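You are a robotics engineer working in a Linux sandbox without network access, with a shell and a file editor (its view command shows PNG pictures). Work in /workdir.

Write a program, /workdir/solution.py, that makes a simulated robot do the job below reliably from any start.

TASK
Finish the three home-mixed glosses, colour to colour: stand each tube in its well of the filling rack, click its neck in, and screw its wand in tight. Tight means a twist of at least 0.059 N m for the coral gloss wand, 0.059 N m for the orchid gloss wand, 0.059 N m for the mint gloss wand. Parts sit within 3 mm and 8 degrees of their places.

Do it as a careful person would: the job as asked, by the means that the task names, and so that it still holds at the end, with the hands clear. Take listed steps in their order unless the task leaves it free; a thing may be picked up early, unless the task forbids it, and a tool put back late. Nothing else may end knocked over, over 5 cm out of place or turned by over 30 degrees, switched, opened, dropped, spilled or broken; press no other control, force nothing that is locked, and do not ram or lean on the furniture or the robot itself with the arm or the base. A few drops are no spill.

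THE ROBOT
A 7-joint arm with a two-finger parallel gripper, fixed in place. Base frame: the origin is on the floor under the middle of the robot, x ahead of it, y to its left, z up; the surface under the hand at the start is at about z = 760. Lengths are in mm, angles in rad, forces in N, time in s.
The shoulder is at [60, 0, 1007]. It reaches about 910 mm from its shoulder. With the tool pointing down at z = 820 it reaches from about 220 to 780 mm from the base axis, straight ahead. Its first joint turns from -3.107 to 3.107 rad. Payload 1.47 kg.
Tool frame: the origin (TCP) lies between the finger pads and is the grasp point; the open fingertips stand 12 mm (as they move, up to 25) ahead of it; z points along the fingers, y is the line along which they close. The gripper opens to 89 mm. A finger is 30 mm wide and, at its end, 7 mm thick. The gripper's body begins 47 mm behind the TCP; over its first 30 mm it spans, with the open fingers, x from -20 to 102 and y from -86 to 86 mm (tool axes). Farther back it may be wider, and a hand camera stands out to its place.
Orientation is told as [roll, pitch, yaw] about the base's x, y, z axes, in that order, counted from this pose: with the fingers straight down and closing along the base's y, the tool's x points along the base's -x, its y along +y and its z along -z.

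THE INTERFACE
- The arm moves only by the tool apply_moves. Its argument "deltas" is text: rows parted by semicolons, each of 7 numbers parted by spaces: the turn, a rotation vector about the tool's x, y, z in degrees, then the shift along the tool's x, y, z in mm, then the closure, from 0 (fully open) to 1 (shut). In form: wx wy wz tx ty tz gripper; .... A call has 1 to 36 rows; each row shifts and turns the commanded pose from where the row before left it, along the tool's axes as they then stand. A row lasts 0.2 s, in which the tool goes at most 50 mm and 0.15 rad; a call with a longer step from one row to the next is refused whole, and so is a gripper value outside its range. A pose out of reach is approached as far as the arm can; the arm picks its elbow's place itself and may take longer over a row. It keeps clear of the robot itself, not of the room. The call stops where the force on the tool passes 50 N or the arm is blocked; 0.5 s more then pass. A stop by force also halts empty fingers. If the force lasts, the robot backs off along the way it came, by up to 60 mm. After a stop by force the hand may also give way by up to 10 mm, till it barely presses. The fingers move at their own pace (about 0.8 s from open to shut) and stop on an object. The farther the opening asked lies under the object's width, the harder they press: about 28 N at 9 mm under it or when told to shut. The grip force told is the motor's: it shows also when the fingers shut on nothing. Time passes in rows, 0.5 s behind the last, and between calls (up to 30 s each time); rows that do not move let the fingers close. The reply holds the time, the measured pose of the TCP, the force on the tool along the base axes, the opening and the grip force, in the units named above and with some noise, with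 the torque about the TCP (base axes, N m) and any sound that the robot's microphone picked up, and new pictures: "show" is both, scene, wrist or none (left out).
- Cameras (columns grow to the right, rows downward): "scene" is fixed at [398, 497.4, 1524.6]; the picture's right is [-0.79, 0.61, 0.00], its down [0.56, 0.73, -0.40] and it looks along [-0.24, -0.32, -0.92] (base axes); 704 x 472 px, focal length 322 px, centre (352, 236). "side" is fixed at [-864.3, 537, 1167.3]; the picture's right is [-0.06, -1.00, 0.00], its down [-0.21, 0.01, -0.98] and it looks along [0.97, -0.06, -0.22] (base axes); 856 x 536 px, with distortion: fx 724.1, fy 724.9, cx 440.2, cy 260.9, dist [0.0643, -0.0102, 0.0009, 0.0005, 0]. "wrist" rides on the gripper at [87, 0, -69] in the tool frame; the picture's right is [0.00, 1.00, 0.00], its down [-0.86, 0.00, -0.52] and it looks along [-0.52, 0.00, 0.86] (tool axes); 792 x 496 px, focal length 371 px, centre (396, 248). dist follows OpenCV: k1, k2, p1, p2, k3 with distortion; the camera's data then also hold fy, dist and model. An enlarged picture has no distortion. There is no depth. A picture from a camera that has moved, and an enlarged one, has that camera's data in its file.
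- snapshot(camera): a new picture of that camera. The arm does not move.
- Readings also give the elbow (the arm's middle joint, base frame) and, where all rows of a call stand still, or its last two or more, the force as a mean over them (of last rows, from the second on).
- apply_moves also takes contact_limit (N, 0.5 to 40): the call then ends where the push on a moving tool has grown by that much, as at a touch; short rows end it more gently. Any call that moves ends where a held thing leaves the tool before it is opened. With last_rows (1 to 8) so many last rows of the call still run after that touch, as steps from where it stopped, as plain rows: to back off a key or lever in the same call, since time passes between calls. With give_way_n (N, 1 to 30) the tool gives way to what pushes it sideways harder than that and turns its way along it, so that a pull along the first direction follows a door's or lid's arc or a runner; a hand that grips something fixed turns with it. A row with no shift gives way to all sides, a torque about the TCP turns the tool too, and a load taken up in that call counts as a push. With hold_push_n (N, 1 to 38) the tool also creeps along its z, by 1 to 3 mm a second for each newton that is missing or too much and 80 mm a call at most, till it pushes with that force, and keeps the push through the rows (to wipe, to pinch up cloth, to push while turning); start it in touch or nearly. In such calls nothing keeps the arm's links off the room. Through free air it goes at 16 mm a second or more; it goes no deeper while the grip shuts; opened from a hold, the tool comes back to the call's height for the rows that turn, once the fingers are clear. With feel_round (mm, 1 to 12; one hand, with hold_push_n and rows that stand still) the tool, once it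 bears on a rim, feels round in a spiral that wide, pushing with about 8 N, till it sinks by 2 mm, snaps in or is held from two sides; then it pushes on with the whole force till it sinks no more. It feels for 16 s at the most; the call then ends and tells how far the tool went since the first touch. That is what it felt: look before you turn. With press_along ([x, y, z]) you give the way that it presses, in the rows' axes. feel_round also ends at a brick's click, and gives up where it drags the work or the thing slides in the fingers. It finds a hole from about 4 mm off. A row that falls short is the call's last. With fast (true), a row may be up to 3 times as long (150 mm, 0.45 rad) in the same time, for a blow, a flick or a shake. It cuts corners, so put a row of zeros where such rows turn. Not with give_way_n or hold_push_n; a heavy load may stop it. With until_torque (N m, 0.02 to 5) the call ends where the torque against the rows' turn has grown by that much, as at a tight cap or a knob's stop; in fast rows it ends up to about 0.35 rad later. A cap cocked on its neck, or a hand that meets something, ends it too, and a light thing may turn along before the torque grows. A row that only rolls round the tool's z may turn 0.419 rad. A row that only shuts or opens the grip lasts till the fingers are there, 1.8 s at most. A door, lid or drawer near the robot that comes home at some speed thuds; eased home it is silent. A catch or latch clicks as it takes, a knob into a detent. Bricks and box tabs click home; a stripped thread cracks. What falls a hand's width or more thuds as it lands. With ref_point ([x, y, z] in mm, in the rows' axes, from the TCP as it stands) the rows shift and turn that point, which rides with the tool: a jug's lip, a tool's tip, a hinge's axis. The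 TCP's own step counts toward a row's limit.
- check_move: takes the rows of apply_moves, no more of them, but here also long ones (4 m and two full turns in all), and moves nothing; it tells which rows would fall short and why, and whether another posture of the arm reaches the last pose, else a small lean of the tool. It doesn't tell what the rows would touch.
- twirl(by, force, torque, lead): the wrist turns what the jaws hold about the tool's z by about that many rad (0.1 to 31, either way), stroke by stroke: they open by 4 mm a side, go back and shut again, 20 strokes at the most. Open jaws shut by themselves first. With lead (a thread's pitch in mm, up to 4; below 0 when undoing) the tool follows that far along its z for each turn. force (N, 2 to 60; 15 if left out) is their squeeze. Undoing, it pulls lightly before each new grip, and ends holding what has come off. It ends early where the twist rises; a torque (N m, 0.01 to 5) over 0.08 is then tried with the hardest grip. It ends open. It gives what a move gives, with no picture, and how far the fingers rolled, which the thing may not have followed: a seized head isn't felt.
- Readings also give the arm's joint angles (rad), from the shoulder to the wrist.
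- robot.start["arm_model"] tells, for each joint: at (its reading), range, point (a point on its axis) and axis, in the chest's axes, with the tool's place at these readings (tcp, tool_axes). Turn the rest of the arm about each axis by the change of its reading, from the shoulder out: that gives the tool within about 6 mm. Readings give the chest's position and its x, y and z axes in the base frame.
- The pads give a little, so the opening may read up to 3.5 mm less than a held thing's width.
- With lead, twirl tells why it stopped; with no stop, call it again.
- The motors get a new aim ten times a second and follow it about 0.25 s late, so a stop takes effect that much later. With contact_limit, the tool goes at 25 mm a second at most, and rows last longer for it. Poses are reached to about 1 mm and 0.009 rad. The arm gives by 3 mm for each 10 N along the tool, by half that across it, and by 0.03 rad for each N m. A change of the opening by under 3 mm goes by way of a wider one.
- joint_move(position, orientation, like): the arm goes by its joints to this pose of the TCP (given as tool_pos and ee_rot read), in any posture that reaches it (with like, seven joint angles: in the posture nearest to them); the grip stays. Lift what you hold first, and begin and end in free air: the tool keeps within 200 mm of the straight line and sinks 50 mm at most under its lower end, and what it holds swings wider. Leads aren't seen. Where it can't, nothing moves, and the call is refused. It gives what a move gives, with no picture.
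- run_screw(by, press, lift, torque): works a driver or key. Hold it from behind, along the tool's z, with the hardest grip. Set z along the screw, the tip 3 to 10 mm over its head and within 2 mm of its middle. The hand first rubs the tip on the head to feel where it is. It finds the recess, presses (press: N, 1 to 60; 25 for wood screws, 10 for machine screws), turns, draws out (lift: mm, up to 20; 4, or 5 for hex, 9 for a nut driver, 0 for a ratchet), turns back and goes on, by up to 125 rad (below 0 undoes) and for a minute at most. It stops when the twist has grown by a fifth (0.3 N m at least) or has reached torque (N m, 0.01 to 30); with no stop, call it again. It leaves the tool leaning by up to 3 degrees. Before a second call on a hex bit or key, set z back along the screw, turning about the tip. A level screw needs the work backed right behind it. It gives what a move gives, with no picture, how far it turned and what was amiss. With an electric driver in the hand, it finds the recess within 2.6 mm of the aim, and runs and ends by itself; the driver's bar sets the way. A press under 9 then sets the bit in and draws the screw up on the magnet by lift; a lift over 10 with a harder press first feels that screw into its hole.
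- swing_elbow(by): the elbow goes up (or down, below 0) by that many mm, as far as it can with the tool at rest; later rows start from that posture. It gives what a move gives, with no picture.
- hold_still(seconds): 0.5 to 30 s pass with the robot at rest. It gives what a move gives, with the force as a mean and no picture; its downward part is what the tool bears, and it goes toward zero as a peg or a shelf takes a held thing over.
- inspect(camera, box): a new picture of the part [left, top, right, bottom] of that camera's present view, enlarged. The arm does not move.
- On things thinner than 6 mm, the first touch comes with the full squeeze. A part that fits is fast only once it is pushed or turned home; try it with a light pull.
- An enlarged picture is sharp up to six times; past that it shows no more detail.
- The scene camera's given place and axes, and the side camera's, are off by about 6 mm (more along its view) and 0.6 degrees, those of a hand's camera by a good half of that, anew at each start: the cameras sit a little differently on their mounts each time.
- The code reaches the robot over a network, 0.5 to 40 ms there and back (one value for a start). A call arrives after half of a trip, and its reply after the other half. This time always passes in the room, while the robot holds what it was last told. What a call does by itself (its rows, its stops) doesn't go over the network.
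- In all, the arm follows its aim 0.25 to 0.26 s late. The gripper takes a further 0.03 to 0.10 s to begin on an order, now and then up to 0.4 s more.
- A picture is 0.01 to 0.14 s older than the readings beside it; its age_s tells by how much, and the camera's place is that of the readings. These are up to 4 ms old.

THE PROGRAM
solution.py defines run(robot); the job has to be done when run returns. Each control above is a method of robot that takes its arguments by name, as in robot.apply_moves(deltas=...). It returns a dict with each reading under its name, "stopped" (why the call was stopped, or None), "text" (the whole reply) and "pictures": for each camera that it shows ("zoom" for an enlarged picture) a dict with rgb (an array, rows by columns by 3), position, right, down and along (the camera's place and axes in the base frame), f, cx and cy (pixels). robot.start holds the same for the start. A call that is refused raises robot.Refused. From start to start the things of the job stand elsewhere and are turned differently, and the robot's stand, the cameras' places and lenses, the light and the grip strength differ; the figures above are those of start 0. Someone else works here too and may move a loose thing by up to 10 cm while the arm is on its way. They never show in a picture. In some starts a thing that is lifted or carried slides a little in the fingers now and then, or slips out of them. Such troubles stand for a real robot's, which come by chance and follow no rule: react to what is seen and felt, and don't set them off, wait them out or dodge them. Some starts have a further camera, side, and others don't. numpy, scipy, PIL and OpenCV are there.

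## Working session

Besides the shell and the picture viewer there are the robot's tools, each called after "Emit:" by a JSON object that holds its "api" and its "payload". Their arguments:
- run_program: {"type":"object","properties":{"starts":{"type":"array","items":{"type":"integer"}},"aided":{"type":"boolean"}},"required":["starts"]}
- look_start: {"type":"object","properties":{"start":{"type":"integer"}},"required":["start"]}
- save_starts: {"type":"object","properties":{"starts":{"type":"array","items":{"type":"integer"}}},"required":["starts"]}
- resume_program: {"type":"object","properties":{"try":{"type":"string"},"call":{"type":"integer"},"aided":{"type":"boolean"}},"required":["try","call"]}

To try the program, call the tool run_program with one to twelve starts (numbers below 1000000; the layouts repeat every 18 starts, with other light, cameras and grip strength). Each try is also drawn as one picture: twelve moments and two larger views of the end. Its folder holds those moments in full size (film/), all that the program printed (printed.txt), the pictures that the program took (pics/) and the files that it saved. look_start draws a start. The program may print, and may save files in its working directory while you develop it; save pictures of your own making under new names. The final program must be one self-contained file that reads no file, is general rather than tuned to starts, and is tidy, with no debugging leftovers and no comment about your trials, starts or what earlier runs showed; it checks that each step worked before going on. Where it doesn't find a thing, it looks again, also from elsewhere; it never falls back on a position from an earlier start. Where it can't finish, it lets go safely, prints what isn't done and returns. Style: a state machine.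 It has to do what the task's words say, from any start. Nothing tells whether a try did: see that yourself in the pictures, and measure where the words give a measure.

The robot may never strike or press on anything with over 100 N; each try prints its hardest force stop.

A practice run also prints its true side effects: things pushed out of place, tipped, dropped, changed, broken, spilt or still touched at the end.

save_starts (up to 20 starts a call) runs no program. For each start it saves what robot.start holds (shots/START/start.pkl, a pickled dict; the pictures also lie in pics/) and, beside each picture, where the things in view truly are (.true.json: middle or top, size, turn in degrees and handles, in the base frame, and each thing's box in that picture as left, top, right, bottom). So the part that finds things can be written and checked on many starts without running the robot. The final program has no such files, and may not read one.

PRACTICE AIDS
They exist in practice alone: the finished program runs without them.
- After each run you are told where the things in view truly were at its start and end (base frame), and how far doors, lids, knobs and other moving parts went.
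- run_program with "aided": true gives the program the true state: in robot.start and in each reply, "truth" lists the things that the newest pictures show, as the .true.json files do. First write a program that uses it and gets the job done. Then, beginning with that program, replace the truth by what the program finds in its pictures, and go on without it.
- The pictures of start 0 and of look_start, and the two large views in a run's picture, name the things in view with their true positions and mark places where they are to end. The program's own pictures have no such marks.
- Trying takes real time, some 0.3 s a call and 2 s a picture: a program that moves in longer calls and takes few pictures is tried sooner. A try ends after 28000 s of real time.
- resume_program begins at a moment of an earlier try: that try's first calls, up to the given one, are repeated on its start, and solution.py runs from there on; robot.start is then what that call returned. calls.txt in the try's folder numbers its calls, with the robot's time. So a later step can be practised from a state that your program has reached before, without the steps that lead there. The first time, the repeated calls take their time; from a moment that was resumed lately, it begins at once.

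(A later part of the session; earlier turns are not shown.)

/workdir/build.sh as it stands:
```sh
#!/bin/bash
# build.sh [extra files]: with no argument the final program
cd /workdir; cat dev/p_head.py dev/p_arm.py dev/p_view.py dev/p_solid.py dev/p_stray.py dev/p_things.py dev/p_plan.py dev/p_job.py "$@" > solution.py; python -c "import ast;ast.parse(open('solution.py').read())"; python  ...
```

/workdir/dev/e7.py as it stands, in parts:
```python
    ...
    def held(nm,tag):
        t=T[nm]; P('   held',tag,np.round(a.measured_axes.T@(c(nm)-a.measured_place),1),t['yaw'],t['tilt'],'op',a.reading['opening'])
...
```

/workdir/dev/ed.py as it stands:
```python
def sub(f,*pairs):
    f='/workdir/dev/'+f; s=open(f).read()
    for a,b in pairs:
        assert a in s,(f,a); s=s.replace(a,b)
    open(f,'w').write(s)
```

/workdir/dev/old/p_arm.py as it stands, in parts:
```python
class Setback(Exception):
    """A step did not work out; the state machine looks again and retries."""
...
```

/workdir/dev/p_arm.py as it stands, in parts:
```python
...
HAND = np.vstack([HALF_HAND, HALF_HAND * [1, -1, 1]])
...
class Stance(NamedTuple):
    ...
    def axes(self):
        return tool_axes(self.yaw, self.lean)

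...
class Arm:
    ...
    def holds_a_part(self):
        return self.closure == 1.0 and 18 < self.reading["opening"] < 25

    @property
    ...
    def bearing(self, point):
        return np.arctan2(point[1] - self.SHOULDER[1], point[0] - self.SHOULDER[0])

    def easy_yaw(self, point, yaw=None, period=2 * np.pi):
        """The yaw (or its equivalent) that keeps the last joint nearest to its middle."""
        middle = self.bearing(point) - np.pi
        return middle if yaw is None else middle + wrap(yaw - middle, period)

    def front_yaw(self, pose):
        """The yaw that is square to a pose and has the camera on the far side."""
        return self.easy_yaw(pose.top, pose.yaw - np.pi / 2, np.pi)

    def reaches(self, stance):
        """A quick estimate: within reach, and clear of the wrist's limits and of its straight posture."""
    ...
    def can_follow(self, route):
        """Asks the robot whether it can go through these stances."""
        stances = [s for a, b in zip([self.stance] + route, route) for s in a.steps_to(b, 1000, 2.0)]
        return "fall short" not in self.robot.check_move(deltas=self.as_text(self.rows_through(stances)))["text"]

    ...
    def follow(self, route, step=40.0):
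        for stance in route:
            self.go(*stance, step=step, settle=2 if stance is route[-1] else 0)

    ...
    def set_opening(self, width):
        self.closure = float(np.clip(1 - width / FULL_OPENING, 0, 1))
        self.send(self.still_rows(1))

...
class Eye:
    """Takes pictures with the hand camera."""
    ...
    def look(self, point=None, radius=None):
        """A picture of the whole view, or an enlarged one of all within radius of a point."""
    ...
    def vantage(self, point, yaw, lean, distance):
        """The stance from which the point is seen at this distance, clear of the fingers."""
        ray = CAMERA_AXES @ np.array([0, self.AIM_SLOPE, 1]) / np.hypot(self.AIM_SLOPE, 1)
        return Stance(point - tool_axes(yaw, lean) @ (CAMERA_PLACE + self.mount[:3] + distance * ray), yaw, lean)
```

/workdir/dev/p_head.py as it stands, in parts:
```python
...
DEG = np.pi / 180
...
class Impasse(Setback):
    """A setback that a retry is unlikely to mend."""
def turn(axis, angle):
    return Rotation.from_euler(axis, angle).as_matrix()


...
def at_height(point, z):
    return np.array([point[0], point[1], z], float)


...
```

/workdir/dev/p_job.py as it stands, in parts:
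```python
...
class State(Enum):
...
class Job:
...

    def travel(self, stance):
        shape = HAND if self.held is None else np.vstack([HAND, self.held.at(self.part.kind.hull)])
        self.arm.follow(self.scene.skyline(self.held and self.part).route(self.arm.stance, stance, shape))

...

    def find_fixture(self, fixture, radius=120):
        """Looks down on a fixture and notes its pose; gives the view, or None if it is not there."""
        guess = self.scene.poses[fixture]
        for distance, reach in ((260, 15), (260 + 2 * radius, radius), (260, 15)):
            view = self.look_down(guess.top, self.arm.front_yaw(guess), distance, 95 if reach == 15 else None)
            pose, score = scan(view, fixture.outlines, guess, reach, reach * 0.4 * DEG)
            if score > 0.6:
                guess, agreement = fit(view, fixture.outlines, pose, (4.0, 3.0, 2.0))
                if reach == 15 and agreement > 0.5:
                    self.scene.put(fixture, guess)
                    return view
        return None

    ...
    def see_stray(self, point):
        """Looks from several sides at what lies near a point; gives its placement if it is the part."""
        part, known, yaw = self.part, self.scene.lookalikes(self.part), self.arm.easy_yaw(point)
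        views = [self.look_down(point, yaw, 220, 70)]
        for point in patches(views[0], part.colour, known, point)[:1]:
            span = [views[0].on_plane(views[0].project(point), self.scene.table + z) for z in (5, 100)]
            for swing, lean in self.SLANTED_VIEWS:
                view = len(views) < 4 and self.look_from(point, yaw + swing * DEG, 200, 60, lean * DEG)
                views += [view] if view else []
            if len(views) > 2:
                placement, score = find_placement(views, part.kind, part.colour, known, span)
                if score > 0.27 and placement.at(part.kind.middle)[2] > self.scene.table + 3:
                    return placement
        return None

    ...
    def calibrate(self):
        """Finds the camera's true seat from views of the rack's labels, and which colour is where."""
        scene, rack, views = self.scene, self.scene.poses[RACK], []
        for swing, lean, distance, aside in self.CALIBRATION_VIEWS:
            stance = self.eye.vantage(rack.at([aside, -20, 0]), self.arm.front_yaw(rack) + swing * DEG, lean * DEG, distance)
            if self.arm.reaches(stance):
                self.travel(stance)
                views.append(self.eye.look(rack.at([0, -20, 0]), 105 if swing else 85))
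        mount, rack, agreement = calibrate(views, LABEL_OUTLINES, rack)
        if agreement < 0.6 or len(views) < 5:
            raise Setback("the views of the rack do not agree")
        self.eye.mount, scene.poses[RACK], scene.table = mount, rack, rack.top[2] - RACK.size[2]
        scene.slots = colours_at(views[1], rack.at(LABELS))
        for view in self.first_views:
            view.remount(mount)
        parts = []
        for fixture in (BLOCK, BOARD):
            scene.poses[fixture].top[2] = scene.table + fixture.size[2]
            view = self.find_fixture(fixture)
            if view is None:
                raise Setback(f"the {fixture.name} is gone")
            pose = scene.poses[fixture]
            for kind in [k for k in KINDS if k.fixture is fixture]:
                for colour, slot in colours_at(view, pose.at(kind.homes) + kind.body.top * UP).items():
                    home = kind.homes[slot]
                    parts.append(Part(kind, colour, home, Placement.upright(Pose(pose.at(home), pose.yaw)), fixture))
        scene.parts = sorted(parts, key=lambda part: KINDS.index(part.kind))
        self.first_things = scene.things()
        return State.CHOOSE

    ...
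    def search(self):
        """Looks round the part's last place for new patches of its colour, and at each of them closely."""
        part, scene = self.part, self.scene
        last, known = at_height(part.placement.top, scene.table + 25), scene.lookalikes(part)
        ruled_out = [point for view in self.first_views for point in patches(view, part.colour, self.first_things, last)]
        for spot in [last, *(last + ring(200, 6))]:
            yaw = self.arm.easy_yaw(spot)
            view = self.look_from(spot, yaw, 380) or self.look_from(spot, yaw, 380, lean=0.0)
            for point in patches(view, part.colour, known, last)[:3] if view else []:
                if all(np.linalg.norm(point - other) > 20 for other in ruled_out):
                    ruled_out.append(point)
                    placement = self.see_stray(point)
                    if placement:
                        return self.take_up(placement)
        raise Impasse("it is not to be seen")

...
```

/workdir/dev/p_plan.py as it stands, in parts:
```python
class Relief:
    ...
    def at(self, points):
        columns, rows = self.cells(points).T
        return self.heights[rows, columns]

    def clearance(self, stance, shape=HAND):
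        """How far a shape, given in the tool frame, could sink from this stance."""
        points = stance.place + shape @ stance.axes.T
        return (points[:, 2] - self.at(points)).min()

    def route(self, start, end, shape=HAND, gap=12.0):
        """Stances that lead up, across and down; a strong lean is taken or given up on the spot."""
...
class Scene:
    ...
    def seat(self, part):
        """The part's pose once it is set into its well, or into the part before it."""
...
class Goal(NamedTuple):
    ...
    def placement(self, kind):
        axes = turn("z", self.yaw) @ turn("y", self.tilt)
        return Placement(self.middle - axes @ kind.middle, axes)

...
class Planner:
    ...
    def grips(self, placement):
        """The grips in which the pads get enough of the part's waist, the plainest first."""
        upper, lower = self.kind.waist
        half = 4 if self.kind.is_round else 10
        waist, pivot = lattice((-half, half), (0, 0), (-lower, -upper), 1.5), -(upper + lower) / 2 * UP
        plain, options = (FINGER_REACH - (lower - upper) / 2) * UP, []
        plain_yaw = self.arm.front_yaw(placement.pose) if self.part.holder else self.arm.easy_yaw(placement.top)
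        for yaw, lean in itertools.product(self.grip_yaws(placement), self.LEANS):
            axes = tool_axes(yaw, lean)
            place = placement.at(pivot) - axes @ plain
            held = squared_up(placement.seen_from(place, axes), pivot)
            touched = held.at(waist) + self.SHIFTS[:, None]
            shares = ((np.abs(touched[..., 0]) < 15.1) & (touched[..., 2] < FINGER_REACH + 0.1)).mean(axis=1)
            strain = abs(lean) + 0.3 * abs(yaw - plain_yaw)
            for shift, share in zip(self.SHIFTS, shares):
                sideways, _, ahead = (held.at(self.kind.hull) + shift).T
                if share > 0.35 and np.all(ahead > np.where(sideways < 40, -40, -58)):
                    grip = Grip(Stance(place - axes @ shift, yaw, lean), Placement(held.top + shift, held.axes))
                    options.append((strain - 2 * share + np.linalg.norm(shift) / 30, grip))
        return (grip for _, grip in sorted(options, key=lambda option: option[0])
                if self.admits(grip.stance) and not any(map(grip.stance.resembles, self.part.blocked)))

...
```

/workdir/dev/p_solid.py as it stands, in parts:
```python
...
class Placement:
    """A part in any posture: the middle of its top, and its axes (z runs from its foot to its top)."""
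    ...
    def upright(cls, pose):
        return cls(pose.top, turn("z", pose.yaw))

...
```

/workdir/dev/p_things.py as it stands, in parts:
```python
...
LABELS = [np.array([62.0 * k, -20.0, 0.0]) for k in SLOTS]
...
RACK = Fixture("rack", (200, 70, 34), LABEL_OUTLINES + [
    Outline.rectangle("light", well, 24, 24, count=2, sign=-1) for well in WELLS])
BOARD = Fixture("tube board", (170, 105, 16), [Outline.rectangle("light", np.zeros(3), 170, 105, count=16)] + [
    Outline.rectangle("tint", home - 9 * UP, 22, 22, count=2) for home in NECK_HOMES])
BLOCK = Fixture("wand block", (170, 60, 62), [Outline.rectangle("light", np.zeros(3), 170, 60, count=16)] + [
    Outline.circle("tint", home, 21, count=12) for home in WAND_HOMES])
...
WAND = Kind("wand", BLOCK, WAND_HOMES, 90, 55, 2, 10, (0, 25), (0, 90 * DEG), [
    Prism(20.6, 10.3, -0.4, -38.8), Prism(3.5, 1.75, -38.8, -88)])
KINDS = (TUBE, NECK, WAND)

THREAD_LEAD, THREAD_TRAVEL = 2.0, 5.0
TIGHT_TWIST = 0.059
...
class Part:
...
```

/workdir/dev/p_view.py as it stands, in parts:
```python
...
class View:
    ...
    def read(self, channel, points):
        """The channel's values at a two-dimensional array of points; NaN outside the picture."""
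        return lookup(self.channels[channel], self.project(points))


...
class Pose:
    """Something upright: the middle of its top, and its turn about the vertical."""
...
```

Emit:
{"api": "run_program", "payload": {"starts": [16,2], "aided": true}}

```text
start 16: the program ran to its end; ended at 1502 s after 917 calls; force stops 0; side effects: mix coral wand on the floor; picture: runs/019_start16/film.png
truly, at the start (base frame, mm): coral gloss tube middle [303.0, 606.0, 795.0], turned -40.0 degrees; orchid gloss tube middle [346.0, 570.0, 795.0], turned -40.0 degrees; mint gloss tube middle [260.0, 642.0, 795.0], turned -40.0 degrees; coral gloss neck middle [311.0, 527.0, 782.0], turned -40.0 degrees; coral gloss wand middle [588.0, 279.0, 815.0], turned -39.0 degrees; orchid gloss neck middle [224.0, 599.0, 782.0], turned -40.0 degrees; orchid gloss wand middle [674.0, 208.0, 815.0], turned -39.0 degrees; mint gloss neck middle [267.0, 563.0, 782.0], turned -40.0 degrees; mint gloss wand middle [631.0, 243.0, 815.0], turned -39.0 degrees; filling rack middle [499.0, 428.0, 777.0], turned -45.0 degrees; wand block middle [631.0, 243.0, 791.0], turned -40.0 degrees; nude lip gloss middle [703.0, 399.0, 767.0], turned -129.0 degrees; nude lip gloss wand middle [718.0, 387.0, 767.0], turned -129.0 degrees; tube board middle [285.0, 585.0, 768.0], turned -40.0 degrees; slim cherry lipstick middle [683.0, 548.0, 766.0], turned 23.0 degrees; clear lip gloss middle [747.0, 462.0, 767.0], turned -139.0 degrees
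truly, at the end (base frame, mm): coral gloss tube middle [462.0, 478.0, 797.0], turned -135.0 degrees; orchid gloss tube middle [505.0, 434.0, 797.0], turned -48.0 degrees; mint gloss tube middle [549.0, 391.0, 797.0], turned -45.0 degrees; coral gloss neck middle [462.0, 478.0, 832.0], turned -46.0 degrees; coral gloss wand middle [507.0, 24.0, 11.0], turned -139.0 degrees; orchid gloss neck middle [505.0, 434.0, 832.0], turned -50.0 degrees; orchid gloss wand middle [505.0, 434.0, 831.0], turned 174.0 degrees; mint gloss neck middle [549.0, 391.0, 832.0], turned -47.0 degrees; mint gloss wand middle [643.0, 478.0, 771.0], turned -112.0 degrees; wand block middle [631.0, 243.0, 791.0], turned -40.0 degrees; glass of water middle [955.0, 106.0, 806.0], turned -45.0 degrees; nude lip gloss wand middle [718.0, 387.0, 767.0], turned -129.0 degrees; nude lip gloss middle [703.0, 399.0, 767.0], turned -129.0 degrees; makeup brush middle [919.0, 226.0, 776.0], turned 35.0 degrees
carry, the coral tube: dropped on purpose
carry, the mint neck: dropped on purpose
carry, the coral wand: dropped on purpose
search, the coral wand: the move stopped short (out of reach)
search, the coral wand: the move stopped short (out of reach)
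search, the coral wand: it is not to be seen
search, the coral wand: it is not to be seen
search, the coral wand: the move stopped short (out of reach)
search, the coral wand: the move stopped short (out of reach)
carry, the orchid wand: dropped on purpose
carry, the mint wand: dropped on purpose
search, the mint wand: it is not to be seen
search, the mint wand: it is not to be seen
search, the mint wand: it is not to be seen
Not done: the coral wand, the mint wand

start 2: the program ran to its end; ended at 1755 s after 859 calls; force stops 0; side effects: none; picture: runs/019_start2/film.png
truly, at the start (base frame, mm): coral gloss tube middle [305.0, 525.0, 795.0], turned -45.0 degrees; orchid gloss tube middle [344.0, 485.0, 795.0], turned -45.0 degrees; mint gloss tube middle [265.0, 565.0, 795.0], turned -45.0 degrees; coral gloss neck middle [305.0, 446.0, 782.0], turned -45.0 degrees; coral gloss wand middle [678.0, 223.0, 815.0], turned -69.0 degrees; orchid gloss neck middle [226.0, 525.0, 782.0], turned -45.0 degrees; orchid gloss wand middle [716.0, 117.0, 815.0], turned -69.0 degrees; mint gloss neck middle [265.0, 485.0, 782.0], turned -45.0 degrees; mint gloss wand middle [697.0, 170.0, 815.0], turned -69.0 degrees; wand block middle [697.0, 170.0, 791.0], turned -71.0 degrees
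truly, at the end (base frame, mm): coral gloss tube middle [461.0, 407.0, 797.0], turned 132.0 degrees; orchid gloss tube middle [505.0, 364.0, 797.0], turned -48.0 degrees; mint gloss tube middle [549.0, 320.0, 797.0], turned -45.0 degrees; coral gloss neck middle [461.0, 407.0, 832.0], turned -47.0 degrees; coral gloss wand middle [461.0, 407.0, 831.0], turned -17.0 degrees; orchid gloss neck middle [505.0, 364.0, 832.0], turned -49.0 degrees; orchid gloss wand middle [505.0, 364.0, 831.0], turned -23.0 degrees; mint gloss neck middle [549.0, 320.0, 832.0], turned -137.0 degrees; mint gloss wand middle [598.0, 282.0, 805.0], turned 86.0 degrees; nude lip gloss middle [703.0, 328.0, 767.0], turned -129.0 degrees; wand block middle [697.0, 170.0, 791.0], turned -71.0 degrees; filling rack middle [498.0, 357.0, 777.0], turned -45.0 degrees; nude lip gloss wand middle [718.0, 316.0, 767.0], turned -129.0 degrees; clear lip gloss middle [747.0, 391.0, 767.0], turned -139.0 degrees; clear lip gloss wand middle [759.0, 377.0, 767.0], turned -139.0 degrees; coral lip gloss wand middle [765.0, 393.0, 767.0], turned 41.0 degrees
carry, the coral tube: dropped on purpose
carry, the mint neck: dropped on purpose
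carry, the coral wand: dropped on purpose
carry, the orchid wand: dropped on purpose
carry, the mint wand: dropped on purpose
drag, the mint wand: the hand finds no way to move it
drag, the mint wand: the hand finds no way to move it
drag, the mint wand: the hand finds no way to move it
Not done: the mint wand
```

```bash
cd /workdir; cat > f.sh <<'E'
#!/bin/bash
sed -n "/$2/,\$p" $1 | grep -v "^    scan\|^    fit\|^choose\|^grasp\|^check_\|^click\|^carry\|^regroup\|^locate\|^plan\|^set_down\|find_fixture\|see_upright None\|touch_top\|SETBACK dropped\|find_placement\|^search\|^insert\|joint_move\|^  check\|^screw\|^drag" | sed "s/apply_moves //; s/'contact_limit'/cl/" | awk '/cl: 3/{n++; if(n>3) next} !/cl: 3/{n=0} {print}' | cut -c1-${4:-190} | head -$3
E
chmod +x f.sh; for r in 16 2; do grep -h -B4 -A5 WIPE runs/019_start$r/log.txt | grep "see_stray\|WIPE\|push" | cut -c1-170; done; echo; ./f.sh runs/019_start16/log.txt "DROP the coral wand" 8; ./f.sh runs/019_start16/log.txt "DROP the orchid wand" 40 | grep -v WIPE;  ./f.sh runs/019_start2/log.txt "DROP the mint wand" 5
```

```text
    see_stray Pl([455.9 321.4 769.7],ax[ 0.699 -0.715 -0.02 ]) true [424.0, 354.0, 770.0] top 781.0 yaw 135.0 tilt 90 
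   WIPE [-18.4 -18.4   0. ] from [443.4 335.1 805.2]
  #716 apply_moves {'hold_push_n': 3} t 1180.9 [425.3, 317.1, 805.2] F [-0.4, 0.6, 3.6] op 0.0   
    see_stray Pl([446.2 311.8 770.1],ax[ 0.7   -0.714 -0.011]) true [414.0, 344.0, 770.0] top 783.0 yaw 45.0 tilt 90 
    see_stray Pl([378.1 394.2 771.4],ax[ 0.852 -0.524  0.011]) true [353.0, 410.0, 771.0] top 782.0 yaw 93.0 tilt 90 
   WIPE [  0. -45.   0.] from [348.2 411.8 806.5]
  #88 apply_moves {'hold_push_n': 3} t 159.3 [348.6, 366.0, 806.1] F [-1.2, 1.2, 3.2] op 0.0   
    see_stray Pl([380.7 363.6 772.2],ax[ 0.845 -0.534  0.018]) true [356.0, 379.0, 771.0] top 782.0 yaw -32.0 tilt 90 
    see_stray Pl([261.4 433.8 771.4],ax[0.708 0.706 0.017]) true [251.0, 424.0, 771.0] top 782.0 yaw -46.0 tilt 90 
   WIPE [-31.8 -31.8   0. ] from [251.2 422.8 806.4]
  #330 apply_moves {'hold_push_n': 3} t 570.2 [219.2, 391.9, 806.3] F [1.6, 0.4, 3.1] op 0.1   
    see_stray Pl([231.4 405.1 771. ],ax[0.715 0.699 0.003]) true [221.0, 395.0, 771.0] top 782.0 yaw -46.0 tilt 90 
    see_stray Pl([564.3 414.6 770.4],ax[ 0.154 -0.988 -0.009]) true [557.0, 460.0, 771.0] top 785.0 yaw 9.0 tilt 90 
   WIPE [22.8 22.8  0. ] from [561.5 433.8 805.1]
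  #460 apply_moves {'hold_push_n': 3} t 833.4 [583.3, 456.1, 805.9] F [-0.5, -1.8, 3.9] op 0.3   
    see_stray Pl([574.  418.5 770.3],ax[ 0.15  -0.988 -0.022]) true [567.0, 463.0, 771.0] top 781.0 yaw 30.0 tilt 90 
    see_stray Pl([635.  173.8 770.8],ax[-0.353  0.936 -0.008]) true [651.0, 131.0, 771.0] top 781.0 yaw -159.0 tilt 90 
   WIPE [-33.   -8.8   0. ] from [645.3 157.1 805.2]
  #621 apply_moves {'hold_push_n': 3} t 1195.7 [612.8, 148.5, 805.2] F [0.0, -0.2, 4.2] op 0.0   
    see_stray Pl([619.  170.6 770.4],ax[-0.359  0.933 -0.014]) true [635.0, 128.0, 770.0] top 781.0 yaw -69.0 tilt 90 
   WIPE [-43.5 -11.6   0. ] from [637.  155.7 805.2]
  #642 apply_moves {'hold_push_n': 3} t 1259.3 [593.2, 143.8, 805.2] F [1.4, -1.3, 2.5] op 0.0   
    see_stray Pl([599.1 163.7 770.5],ax[-0.357  0.934 -0.01 ]) true [615.0, 121.0, 771.0] top 784.0 yaw 21.0 tilt 90 

DROP the coral wand 8 of 18 [546.2 346.  948. ]
  #308 {} t 470.2 [465.4, 392.0, 959.5] F [-0.2, 0.6, -0.1] op 37.1 thud, thud  
    patches [[728.0, -64.0, 785.0]]  
    patches []  
    patches [[780.0, 439.0, 785.0]]  
    patches [[781.0, 442.0, 785.0]]  
    see_stray None true [507.0, 24.0, 11.0] top 25.0 yaw -139.0 tilt 90 
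    patches [[607.0, 563.0, 785.0], [778.0, 444.0, 785.0], [693.0, -12.0, 785.0]]  
DROP the orchid wand 11 of 22 [606.5 297.5 960.2]
    patches []  
    patches [[543.0, 358.0, 785.0]]  
    patches [[547.0, 353.0, 785.0]]  
    see_stray Pl([559.6 340.1 804. ],ax[ 0.705 -0.709 -0.023]) true [528.0, 372.0, 805.0] top 815.0 yaw 135.0 tilt 90 
    grip ([550.7446 348.9785 820.2868], -0.788, 0.000) goal ([424.3672 353.8265 771.1487], -0.800, 1.571, False) lean -1
  #689 {cl: 4} t 1112.4 [550.6, 349.1, 820.7] F [0.3, 0.1, -0.4] op 37.5   
  #695 {cl: 2} t 1121.4 [447.2, 330.4, 786.9] F [0.4, 0.0, 0.5] op 21.2  stopped in row 8: TOUCH 
    patches [[442.0, 335.0, 771.0]]  
    see_stray Pl([455.9 321.4 769.7],ax[ 0.699 -0.715 -0.02 ]) true [424.0, 354.0, 770.0] top 781.0 yaw 135.0 tilt 90 
  #715 {cl: 2} t 1176.0 [443.4, 335.1, 805.2] F [0.5, -0.9, 0.6] op 0.0  stopped in row 9: TOUCH 
  #716 {'hold_push_n': 3} t 1180.9 [425.3, 317.1, 805.2] F [-0.4, 0.6, 3.6] op 0.0   
    patches [[433.0, 326.0, 770.0]]  
    see_stray Pl([446.2 311.8 770.1],ax[ 0.7   -0.714 -0.011]) true [414.0, 344.0, 770.0] top 783.0 yaw 45.0 tilt 90 
    grip ([440.806  317.2748 790.5841], -3.937, -0.524) goal ([505.6434 434.2469 836.1487], -1.339, 0.000, True) lean 61
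  #737 {cl: 4} t 1239.8 [440.2, 317.3, 790.9] F [-0.2, -0.6, 0.1] op 38.0   
    see_held None true [506.0, 434.0, 903.0] top 948.0 yaw 177.0 tilt 1 Pl([17.3 -0.  14.2],ax[ 0.872  0.    -0.49 ])
  #758 {cl: 3} t 1274.5 [509.7, 414.2, 873.0] F [0.0, 0.9, 1.1] op 20.9  stopped in row 22: TOUCH 
    see_upright Pose([505.28 434.81 881.15],-46.7) true [505.0, 435.0, 836.0] top 881.0 yaw 177.0 tilt 0 
  #767 {cl: 4} t 1287.0 [504.8, 433.6, 880.3] F [-0.1, 0.2, 0.1] op 38.0   
  #770 twirl {'by': 22, 'lead': 2.0, 'torque': 0.0767} t 1343.2 [504.5, 433.8, 877.8] F [0.4, 0.1, 0.4] op 31.8  the twist at the wrist rose to the torque asked for 
    twist_borne 0.150  
  #797 {cl: 3} t 1373.1 [505.6, 434.3, 900.1] F [0.3, 0.0, 0.5] op 0.1  stopped in row 11: TOUCH 
    see_upright Pose([631.37 243.42 860.15],-39.7) true [631.0, 243.0, 815.0] top 860.0 yaw -38.0 tilt 0 
    grip ([631.3657 243.4153 859.6487], -2.263, 0.000) goal ([548.4399 390.6084 836.1487], -2.384, 0.000, True) lean 0
  #807 {cl: 4} t 1386.9 [631.7, 243.0, 859.6] F [0.8, 0.0, -0.5] op 38.0   
  #810 {} t 1391.4 [604.1, 292.5, 948.0] F [0.0, 0.6, 0.2] op 26.7 thud  
DROP the mint wand 7 of 15 [604.1 292.5 948. ]
    patches []  
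    patches [[664.0, 462.0, 785.0]]  
    patches [[666.0, 468.0, 785.0]]  
    see_stray None true [643.0, 478.0, 771.0] top 782.0 yaw -112.0 tilt 90 
    patches [[662.0, 467.0, 785.0]]  
    patches []  
    patches []  
    patches [[667.0, 458.0, 785.0]]  
  SETBACK it is not to be seen
    patches []  
    patches [[664.0, 462.0, 785.0]]  
DROP the mint wand 8 of 17 [643.1 223.8 949.7]
    patches []  
    patches []  
    patches [[597.0, 283.0, 785.0]]  
    patches [[599.0, 287.0, 785.0]]  
```

```bash
cd /workdir && cat > /tmp/e5.py <<'E'
exec(open('/workdir/dev/ed.py').read())
s=open('/workdir/dev/p_job.py').read()
def between(a,b): 
    i=s.index(a); return s[i:s.index(b,i)]
sub('p_job.py',
(between('    def travel(self','    def find_fixture'),'''    def route_to(self, stance):
        shape = HAND if self.held is None else np.vstack([HAND, self.held.at(self.part.kind.hull)])
        return self.scene.skyline(self.held and self.part).route(self.arm.stance, stance, shape)

    def travel(self, stance):
        self.arm.follow(self.route_to(stance))

    def look_from(self, point, yaw, distance, radius=None, lean=Eye.OVERHEAD_LEAN, aside=0.0):
        """A view of a point, aimed aside of it, from farther off if things are in the way; None if out of reach."""
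        skyline = self.scene.skyline(self.held and self.part)
        stances = (self.eye.vantage(point + aside, yaw, lean, distance + more) for more in range(0, 200, 10))
        stance = next((s for s in stances if skyline.clearance(s) > 15), None)
        if stance is None or not self.arm.reaches(stance) or not self.arm.can_follow(self.route_to(stance)):
            return None
        self.travel(stance)
        return self.eye.look(point, radius)

    def look_at(self, point, yaw, distance, radius, leans, farthest):
        """The first view of a point that the arm reaches, with the aim drawn back by farthest at most, or None."""
        outward = turn("z", self.arm.bearing(point))[:, 0]
        for back, lean in itertools.product(range(0, farthest + 1, 25), leans):
            view = self.look_from(point, yaw, distance, radius, lean, -back * outward)
            if view:
                return view
        return None

    def look_down(self, point, yaw, distance, radius=None):
        """A view of a point from above, or as near to that as the arm reaches."""
        view = self.look_at(point, yaw, distance, radius, np.linspace(Eye.OVERHEAD_LEAN, -12 * DEG, 5), 125)
        if view is None:
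            raise Impasse("the camera cannot be brought over the place")
        return view

'''),
('''                view = len(views) < 4 and self.look_from(point, yaw + swing * DEG, 200, 60, lean * DEG)
''','''                view = len(views) < 4 and self.look_at(point, yaw + swing * DEG, 200, 60, [lean * DEG], 75)
'''),
(between('            stance = self.eye.vantage(rack.at([aside','        mount, rack, agreement'),'''            view = self.look_from(rack.at(LABELS[1]), self.arm.front_yaw(rack) + swing * DEG, distance,
                                  105 if swing else 85, lean * DEG, rack.at([aside, 0, 0]) - rack.top)
            views += [view] if view else []
        if len(views) < 5:
            raise Setback("the camera cannot be brought round the rack")
'''),
('if agreement < 0.6 or len(views) < 5:','if agreement < 0.6:'),
('''            yaw = self.arm.easy_yaw(spot)
            view = self.look_from(spot, yaw, 380) or self.look_from(spot, yaw, 380, lean=0.0)
''','''            view = self.look_at(spot, self.arm.easy_yaw(spot), 380, None, [Eye.OVERHEAD_LEAN, 0.0], 100)
'''),
('''            if len(views) > 2:
''','''            if len(views) > 2:
'''))
sub('p_arm.py',('''        return self.closure == 1.0 and 18 < self.reading["opening"] < 25
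''','''        """Whether the shut fingers are held apart by a part's body, or by a wand's stem."""
        return self.closure == 1.0 and (18 < self.reading["opening"] < 25 or 0.8 < self.reading["opening"] < 6)
'''))
sub('p_things.py',('''THREAD_LEAD, THREAD''','''WAND_STEM = (62, 86)  # takes the waist's place when a wand stands on its cap
THREAD_LEAD, THREAD'''))
sub('p_plan.py',('''        upper, lower = self.kind.waist
''','''        upper, lower = WAND_STEM if self.kind is WAND and placement.axes[2, 2] < -0.9 else self.kind.waist
'''))
E
python3 /tmp/e5.py; ./build.sh; OMP_NUM_THREADS=1 python3 dev/s5.py; ls runs/019_start2/ | grep "wand_mint" | head -12; ls runs/019_start16/ | grep "wand_mint" | head -12; sed -n 1,12p runs/019_start2/calls.txt | cut -c1-150; grep -n "snapshot" runs/019_start2/calls.txt | tail -24 | head -8| cut -c1-100;  grep -n "snapshot" runs/019_start16/calls.txt | tail -22 | head -6 | cut -c1-100; grep "^search_wand_mint" runs/019_*/log.txt
```

```text
1547 solution.py
lying 12 (Stance(place=array([486.35, 276.62, 790.5 ]), yaw=np.float64(-2.3908585894831464), lean=np.float64(0.4188790204786391)), Goal(middle=array([388.75, 318.75, 771.  ]), yaw=np.float64(-0.8008407704726901), tilt=-1.5707963267948966, is_seat=False), np.float64(23.999999999999982)) 6.537866592407227
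flip 21238 (Stance(place=array([464.3 , 286.28, 838.05]), yaw=np.float64(-1.5707963267948961), lean=np.float64(1.0471975511965976)), Goal(middle=array([388.75, 318.75, 771.  ]), yaw=np.float64(-0.8008407704726901), tilt=1.5707963267948966, is_seat=False), np.float64(-30.000000000000018)) 43.85160160064697
flip2 20732 (Stance(place=array([383.53, 314.81, 838.05]), yaw=np.float64(-3.665191429188093), lean=np.float64(1.0471975511965976)), Goal(middle=array([388.75, 318.75, 771.  ]), yaw=np.float64(-0.8008407704726901), tilt=1.5707963267948966, is_seat=False), np.float64(-30.000000000000018)) 46.71897315979004
754_locate_wand_mint.pkl
766_locate_wand_mint.pkl
769_locate_wand_mint.pkl
772_locate_wand_mint.pkl
775_locate_wand_mint.pkl
778_locate_wand_mint.pkl
781_search_wand_mint.pkl
784_search_wand_mint.pkl
787_search_wand_mint.pkl
790_search_wand_mint.pkl
793_search_wand_mint.pkl
798_locate_wand_mint.pkl
802_locate_wand_mint.pkl
814_locate_wand_mint.pkl
817_locate_wand_mint.pkl
820_locate_wand_mint.pkl
823_locate_wand_mint.pkl
826_locate_wand_mint.pkl
829_search_wand_mint.pkl
832_search_wand_mint.pkl
836_search_wand_mint.pkl
839_search_wand_mint.pkl
842_search_wand_mint.pkl
845_search_wand_mint.pkl
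1 6.3 s apply_moves
2 7.3 s hold_still
3 7.3 s snapshot
4 11.9 s apply_moves
5 12.9 s hold_still
6 12.9 s snapshot
7 19.5 s apply_moves
8 20.6 s hold_still
9 20.7 s inspect
10 24.6 s apply_moves
11 25.6 s hold_still
12 25.7 s inspect
3:3 7.3 s snapshot
6:6 12.9 s snapshot
70:70 99.4 s snapshot
149:149 299.1 s snapshot
178:178 337.8 s snapshot
206:206 377.5 s snapshot
235:235 415.2 s snapshot
265:265 455.4 s snapshot
584:584 941.4 s snapshot
590:590 948.2 s snapshot
619:619 987.0 s snapshot
622:622 990.1 s snapshot
628:628 996.9 s snapshot
672:672 1057.1 s snapshot
runs/019_start16/log.txt:search_wand_mint t 1407.3 # 826
runs/019_start16/log.txt:search_wand_mint t 1443.6 # 861
runs/019_start16/log.txt:search_wand_mint t 1479.6 # 896
runs/019_start2/log.txt:search_wand_mint t 1559.5 # 778
runs/019_start2/log.txt:search_wand_mint t 1628.6 # 810
runs/019_start2/log.txt:search_wand_mint t 1698.4 # 842
```

```bash
cd /workdir && awk '$2>1555 && $2<1575' runs/019_start2/calls.txt | grep snap;  awk '$2>1400 && $2<1420' runs/019_start16/calls.txt | grep snap; cat > dev/x5.py <<'E'


def tweak(job,spy):
    import glob
    t=round(spy.start['time']); run,f,col={1562:('019_start2','781','mint'),1563:('019_start2','781','mint')}.get(t) or ('019_start16','829','mint')
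    def setup():
        d=pickle.load(open(glob.glob(f'/workdir/runs/{run}/{f}_*.pkl')[0],'rb')); T=d['T']; sc=job.scene; job.eye.mount=d['mount']
        up=lambda t:Pose(at_height(t['centre'],t['foot_top_z'][1]),t['yaw']*DEG)
        import re
        m=re.search(r'calibrate \(\[.*?\], Pose\(\[(.*?)\],(.*?)\)',open(f'/workdir/runs/{run}/log.txt').read())
        sc.poses={RACK:Pose(np.array(m[1].split(),float),float(m[2])*DEG),BOARD:up(T['tube board']),BLOCK:up(T['wand block'])}; sc.slots=dict(coral=0,orchid=1,mint=2)
        for K in KINDS:
            for c,i in sc.slots.items():
                p=Part(K,c,K.homes[1],None,RACK,True); p.placement=Placement.upright(sc.seat(p)); p.done=not(K is WAND and c==col); sc.parts.append(p)
                if not p.done: p.holder=None; p.placement=Placement(at_height(T[f'{c} gloss wand']['centre'],760),np.eye(3))
        job.arm.set_opening(38)
        return State.CHOOSE
    job.survey=setup
E
./build.sh dev/hook.py dev/x5.py
```

```text
781 1562.7 s snapshot
829 1410.4 s snapshot
836 1418.1 s snapshot
1629 solution.py
```

Emit:
{"api": "resume_program", "payload": {"try": "019_start2", "call": 781, "aided": true}}

```text
start 2: the program did not end by itself; ended at 1896 s after 103687 calls; force stops 2, the hardest at 60 N; side effects: none; picture: runs/020_start2/film.png
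truly, at the start (base frame, mm): coral gloss tube middle [305.0, 525.0, 795.0], turned -45.0 degrees; orchid gloss tube middle [344.0, 485.0, 795.0], turned -45.0 degrees; mint gloss tube middle [265.0, 565.0, 795.0], turned -45.0 degrees; coral gloss neck middle [305.0, 446.0, 782.0], turned -45.0 degrees; coral gloss wand middle [678.0, 223.0, 815.0], turned -69.0 degrees; orchid gloss neck middle [226.0, 525.0, 782.0], turned -45.0 degrees; orchid gloss wand middle [716.0, 117.0, 815.0], turned -69.0 degrees; mint gloss neck middle [265.0, 485.0, 782.0], turned -45.0 degrees; mint gloss wand middle [697.0, 170.0, 815.0], turned -69.0 degrees; wand block middle [697.0, 170.0, 791.0], turned -71.0 degrees
truly, at the end (base frame, mm): coral gloss tube middle [394.0, 438.0, 771.0], turned 136.0 degrees; orchid gloss tube middle [504.0, 364.0, 797.0], turned -46.0 degrees; mint gloss tube middle [549.0, 320.0, 797.0], turned -45.0 degrees; coral gloss neck middle [460.0, 407.0, 782.0], turned -45.0 degrees; coral gloss wand middle [593.0, 440.0, 771.0], turned -127.0 degrees; orchid gloss neck middle [504.0, 364.0, 832.0], turned -46.0 degrees; orchid gloss wand middle [745.0, 92.0, 815.0], turned -53.0 degrees; mint gloss neck middle [221.0, 430.0, 771.0], turned 73.0 degrees; mint gloss wand middle [719.0, 140.0, 815.0], turned -14.0 degrees; wand block middle [719.0, 140.0, 791.0], turned -61.0 degrees
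truly, parts that move: digital scale tare button slides from 0 (shut) to 2 (open) mm: -0 at the start, -0 to -0 on the way, -0 at the end
: row 1 steps farther than a row can; nothing moved
park, setting up: row 1 steps farther than a row can; nothing moved
park, setting up: row 1 steps farther than a row can; nothing moved
park, setting up: row 1 steps farther than a row can; nothing moved
park, setting up: row 1 steps farther than a row can; nothing moved
park, setting up: row 1 steps farther than a row can; nothing moved
park, setting up: row 1 steps farther than a row can; nothing moved
park, setting up: row 1 steps farther than a row can; nothing moved
park, setting up: row 1 steps farther than a row can; nothing moved
park, setting up: row 1 steps farther than a row can; nothing moved
park, setting up: row 1 steps farther than a row can; nothing moved
park, setting up: row 1 steps farther than a row can; nothing moved
park, setting up: row 1 steps farther than a row can; nothing moved
park, setting up: row 1 steps farther than a row can; nothing moved
park, setting up: row 1 steps farther than a row can; nothing moved
park, setting up: row 1 steps farther than a row can; nothing moved
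park, setting up: row 1 steps farther than a row can; nothing moved
park, setting up: row 1 steps farther than a row can; nothing moved
park, setting up: row 1 steps farther than a row can; nothing moved
park, setting up: row 1 steps farther than a row can; nothing moved
park, setting up: row 1 steps farther than a row can; nothing moved
park, setting up: row 1 steps farther than a row can; nothing moved
park, setting up: row 1 steps farther than a row can; nothing moved
park, setting up: row 1 steps farther than a row can; nothing moved
park, setting up: row 1 steps farther than a row can; nothing moved
park, setting up: row 1 steps farther than a row can; nothing moved
park, setting up: row 1 steps farther than a row can; nothing moved
park, setting up: row 1 steps farther than a row can; nothing moved
park, setting up: row 1 steps farther than a row can; nothing moved
park, setting up: row 1 steps farther than a row can; nothing moved
park, setting up: row 1 steps farther than a row can; nothing moved
park, setting up: row 1 steps farther than a row can; nothing moved
park, setting up: row 1 steps farther than a row can; nothing moved
park, setting up: row 1 steps farther than a row can; nothing moved
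park, setting up: row 1 steps farther than a row can; nothing moved
park, setting up: row 1 steps farther than a row can; nothing moved
park, setting up: row 1 steps farther than a row can; nothing moved
```

Emit:
{"api": "resume_program", "payload": {"try": "019_start16", "call": 829, "aided": true}}

```text
start 16: the program ran to its end; ended at 1623 s after 133 calls; force stops 1, the hardest at 50 N; side effects: mix coral wand on the floor; picture: runs/021_start16/film.png
truly, at the start (base frame, mm): coral gloss tube middle [303.0, 606.0, 795.0], turned -40.0 degrees; orchid gloss tube middle [346.0, 570.0, 795.0], turned -40.0 degrees; mint gloss tube middle [260.0, 642.0, 795.0], turned -40.0 degrees; coral gloss neck middle [311.0, 527.0, 782.0], turned -40.0 degrees; coral gloss wand middle [588.0, 279.0, 815.0], turned -39.0 degrees; orchid gloss neck middle [224.0, 599.0, 782.0], turned -40.0 degrees; orchid gloss wand middle [674.0, 208.0, 815.0], turned -39.0 degrees; mint gloss neck middle [267.0, 563.0, 782.0], turned -40.0 degrees; mint gloss wand middle [631.0, 243.0, 815.0], turned -39.0 degrees; filling rack middle [499.0, 428.0, 777.0], turned -45.0 degrees; wand block middle [631.0, 243.0, 791.0], turned -40.0 degrees; nude lip gloss middle [703.0, 399.0, 767.0], turned -129.0 degrees; nude lip gloss wand middle [718.0, 387.0, 767.0], turned -129.0 degrees; tube board middle [285.0, 585.0, 768.0], turned -40.0 degrees; slim cherry lipstick middle [683.0, 548.0, 766.0], turned 23.0 degrees; clear lip gloss middle [747.0, 462.0, 767.0], turned -139.0 degrees
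truly, at the end (base frame, mm): coral gloss tube middle [461.0, 478.0, 797.0], turned -135.0 degrees; orchid gloss tube middle [505.0, 434.0, 797.0], turned -48.0 degrees; mint gloss tube middle [549.0, 390.0, 797.0], turned -48.0 degrees; coral gloss neck middle [461.0, 478.0, 832.0], turned -46.0 degrees; coral gloss wand middle [490.0, 26.0, 11.0], turned -138.0 degrees; orchid gloss neck middle [505.0, 434.0, 832.0], turned -50.0 degrees; orchid gloss wand middle [505.0, 434.0, 831.0], turned 175.0 degrees; mint gloss neck middle [549.0, 390.0, 832.0], turned -50.0 degrees; mint gloss wand middle [549.0, 390.0, 831.0], turned 24.0 degrees; filling rack middle [499.0, 428.0, 777.0], turned -45.0 degrees; wand block middle [631.0, 243.0, 791.0], turned -40.0 degrees; nude lip gloss middle [703.0, 399.0, 767.0], turned -129.0 degrees; nude lip gloss wand middle [718.0, 387.0, 767.0], turned -129.0 degrees; slim cherry lipstick middle [683.0, 548.0, 766.0], turned 23.0 degrees; clear lip gloss middle [747.0, 462.0, 767.0], turned -139.0 degrees; coral lip gloss wand middle [765.0, 463.0, 767.0], turned 41.0 degrees
All three glosses are finished.
```

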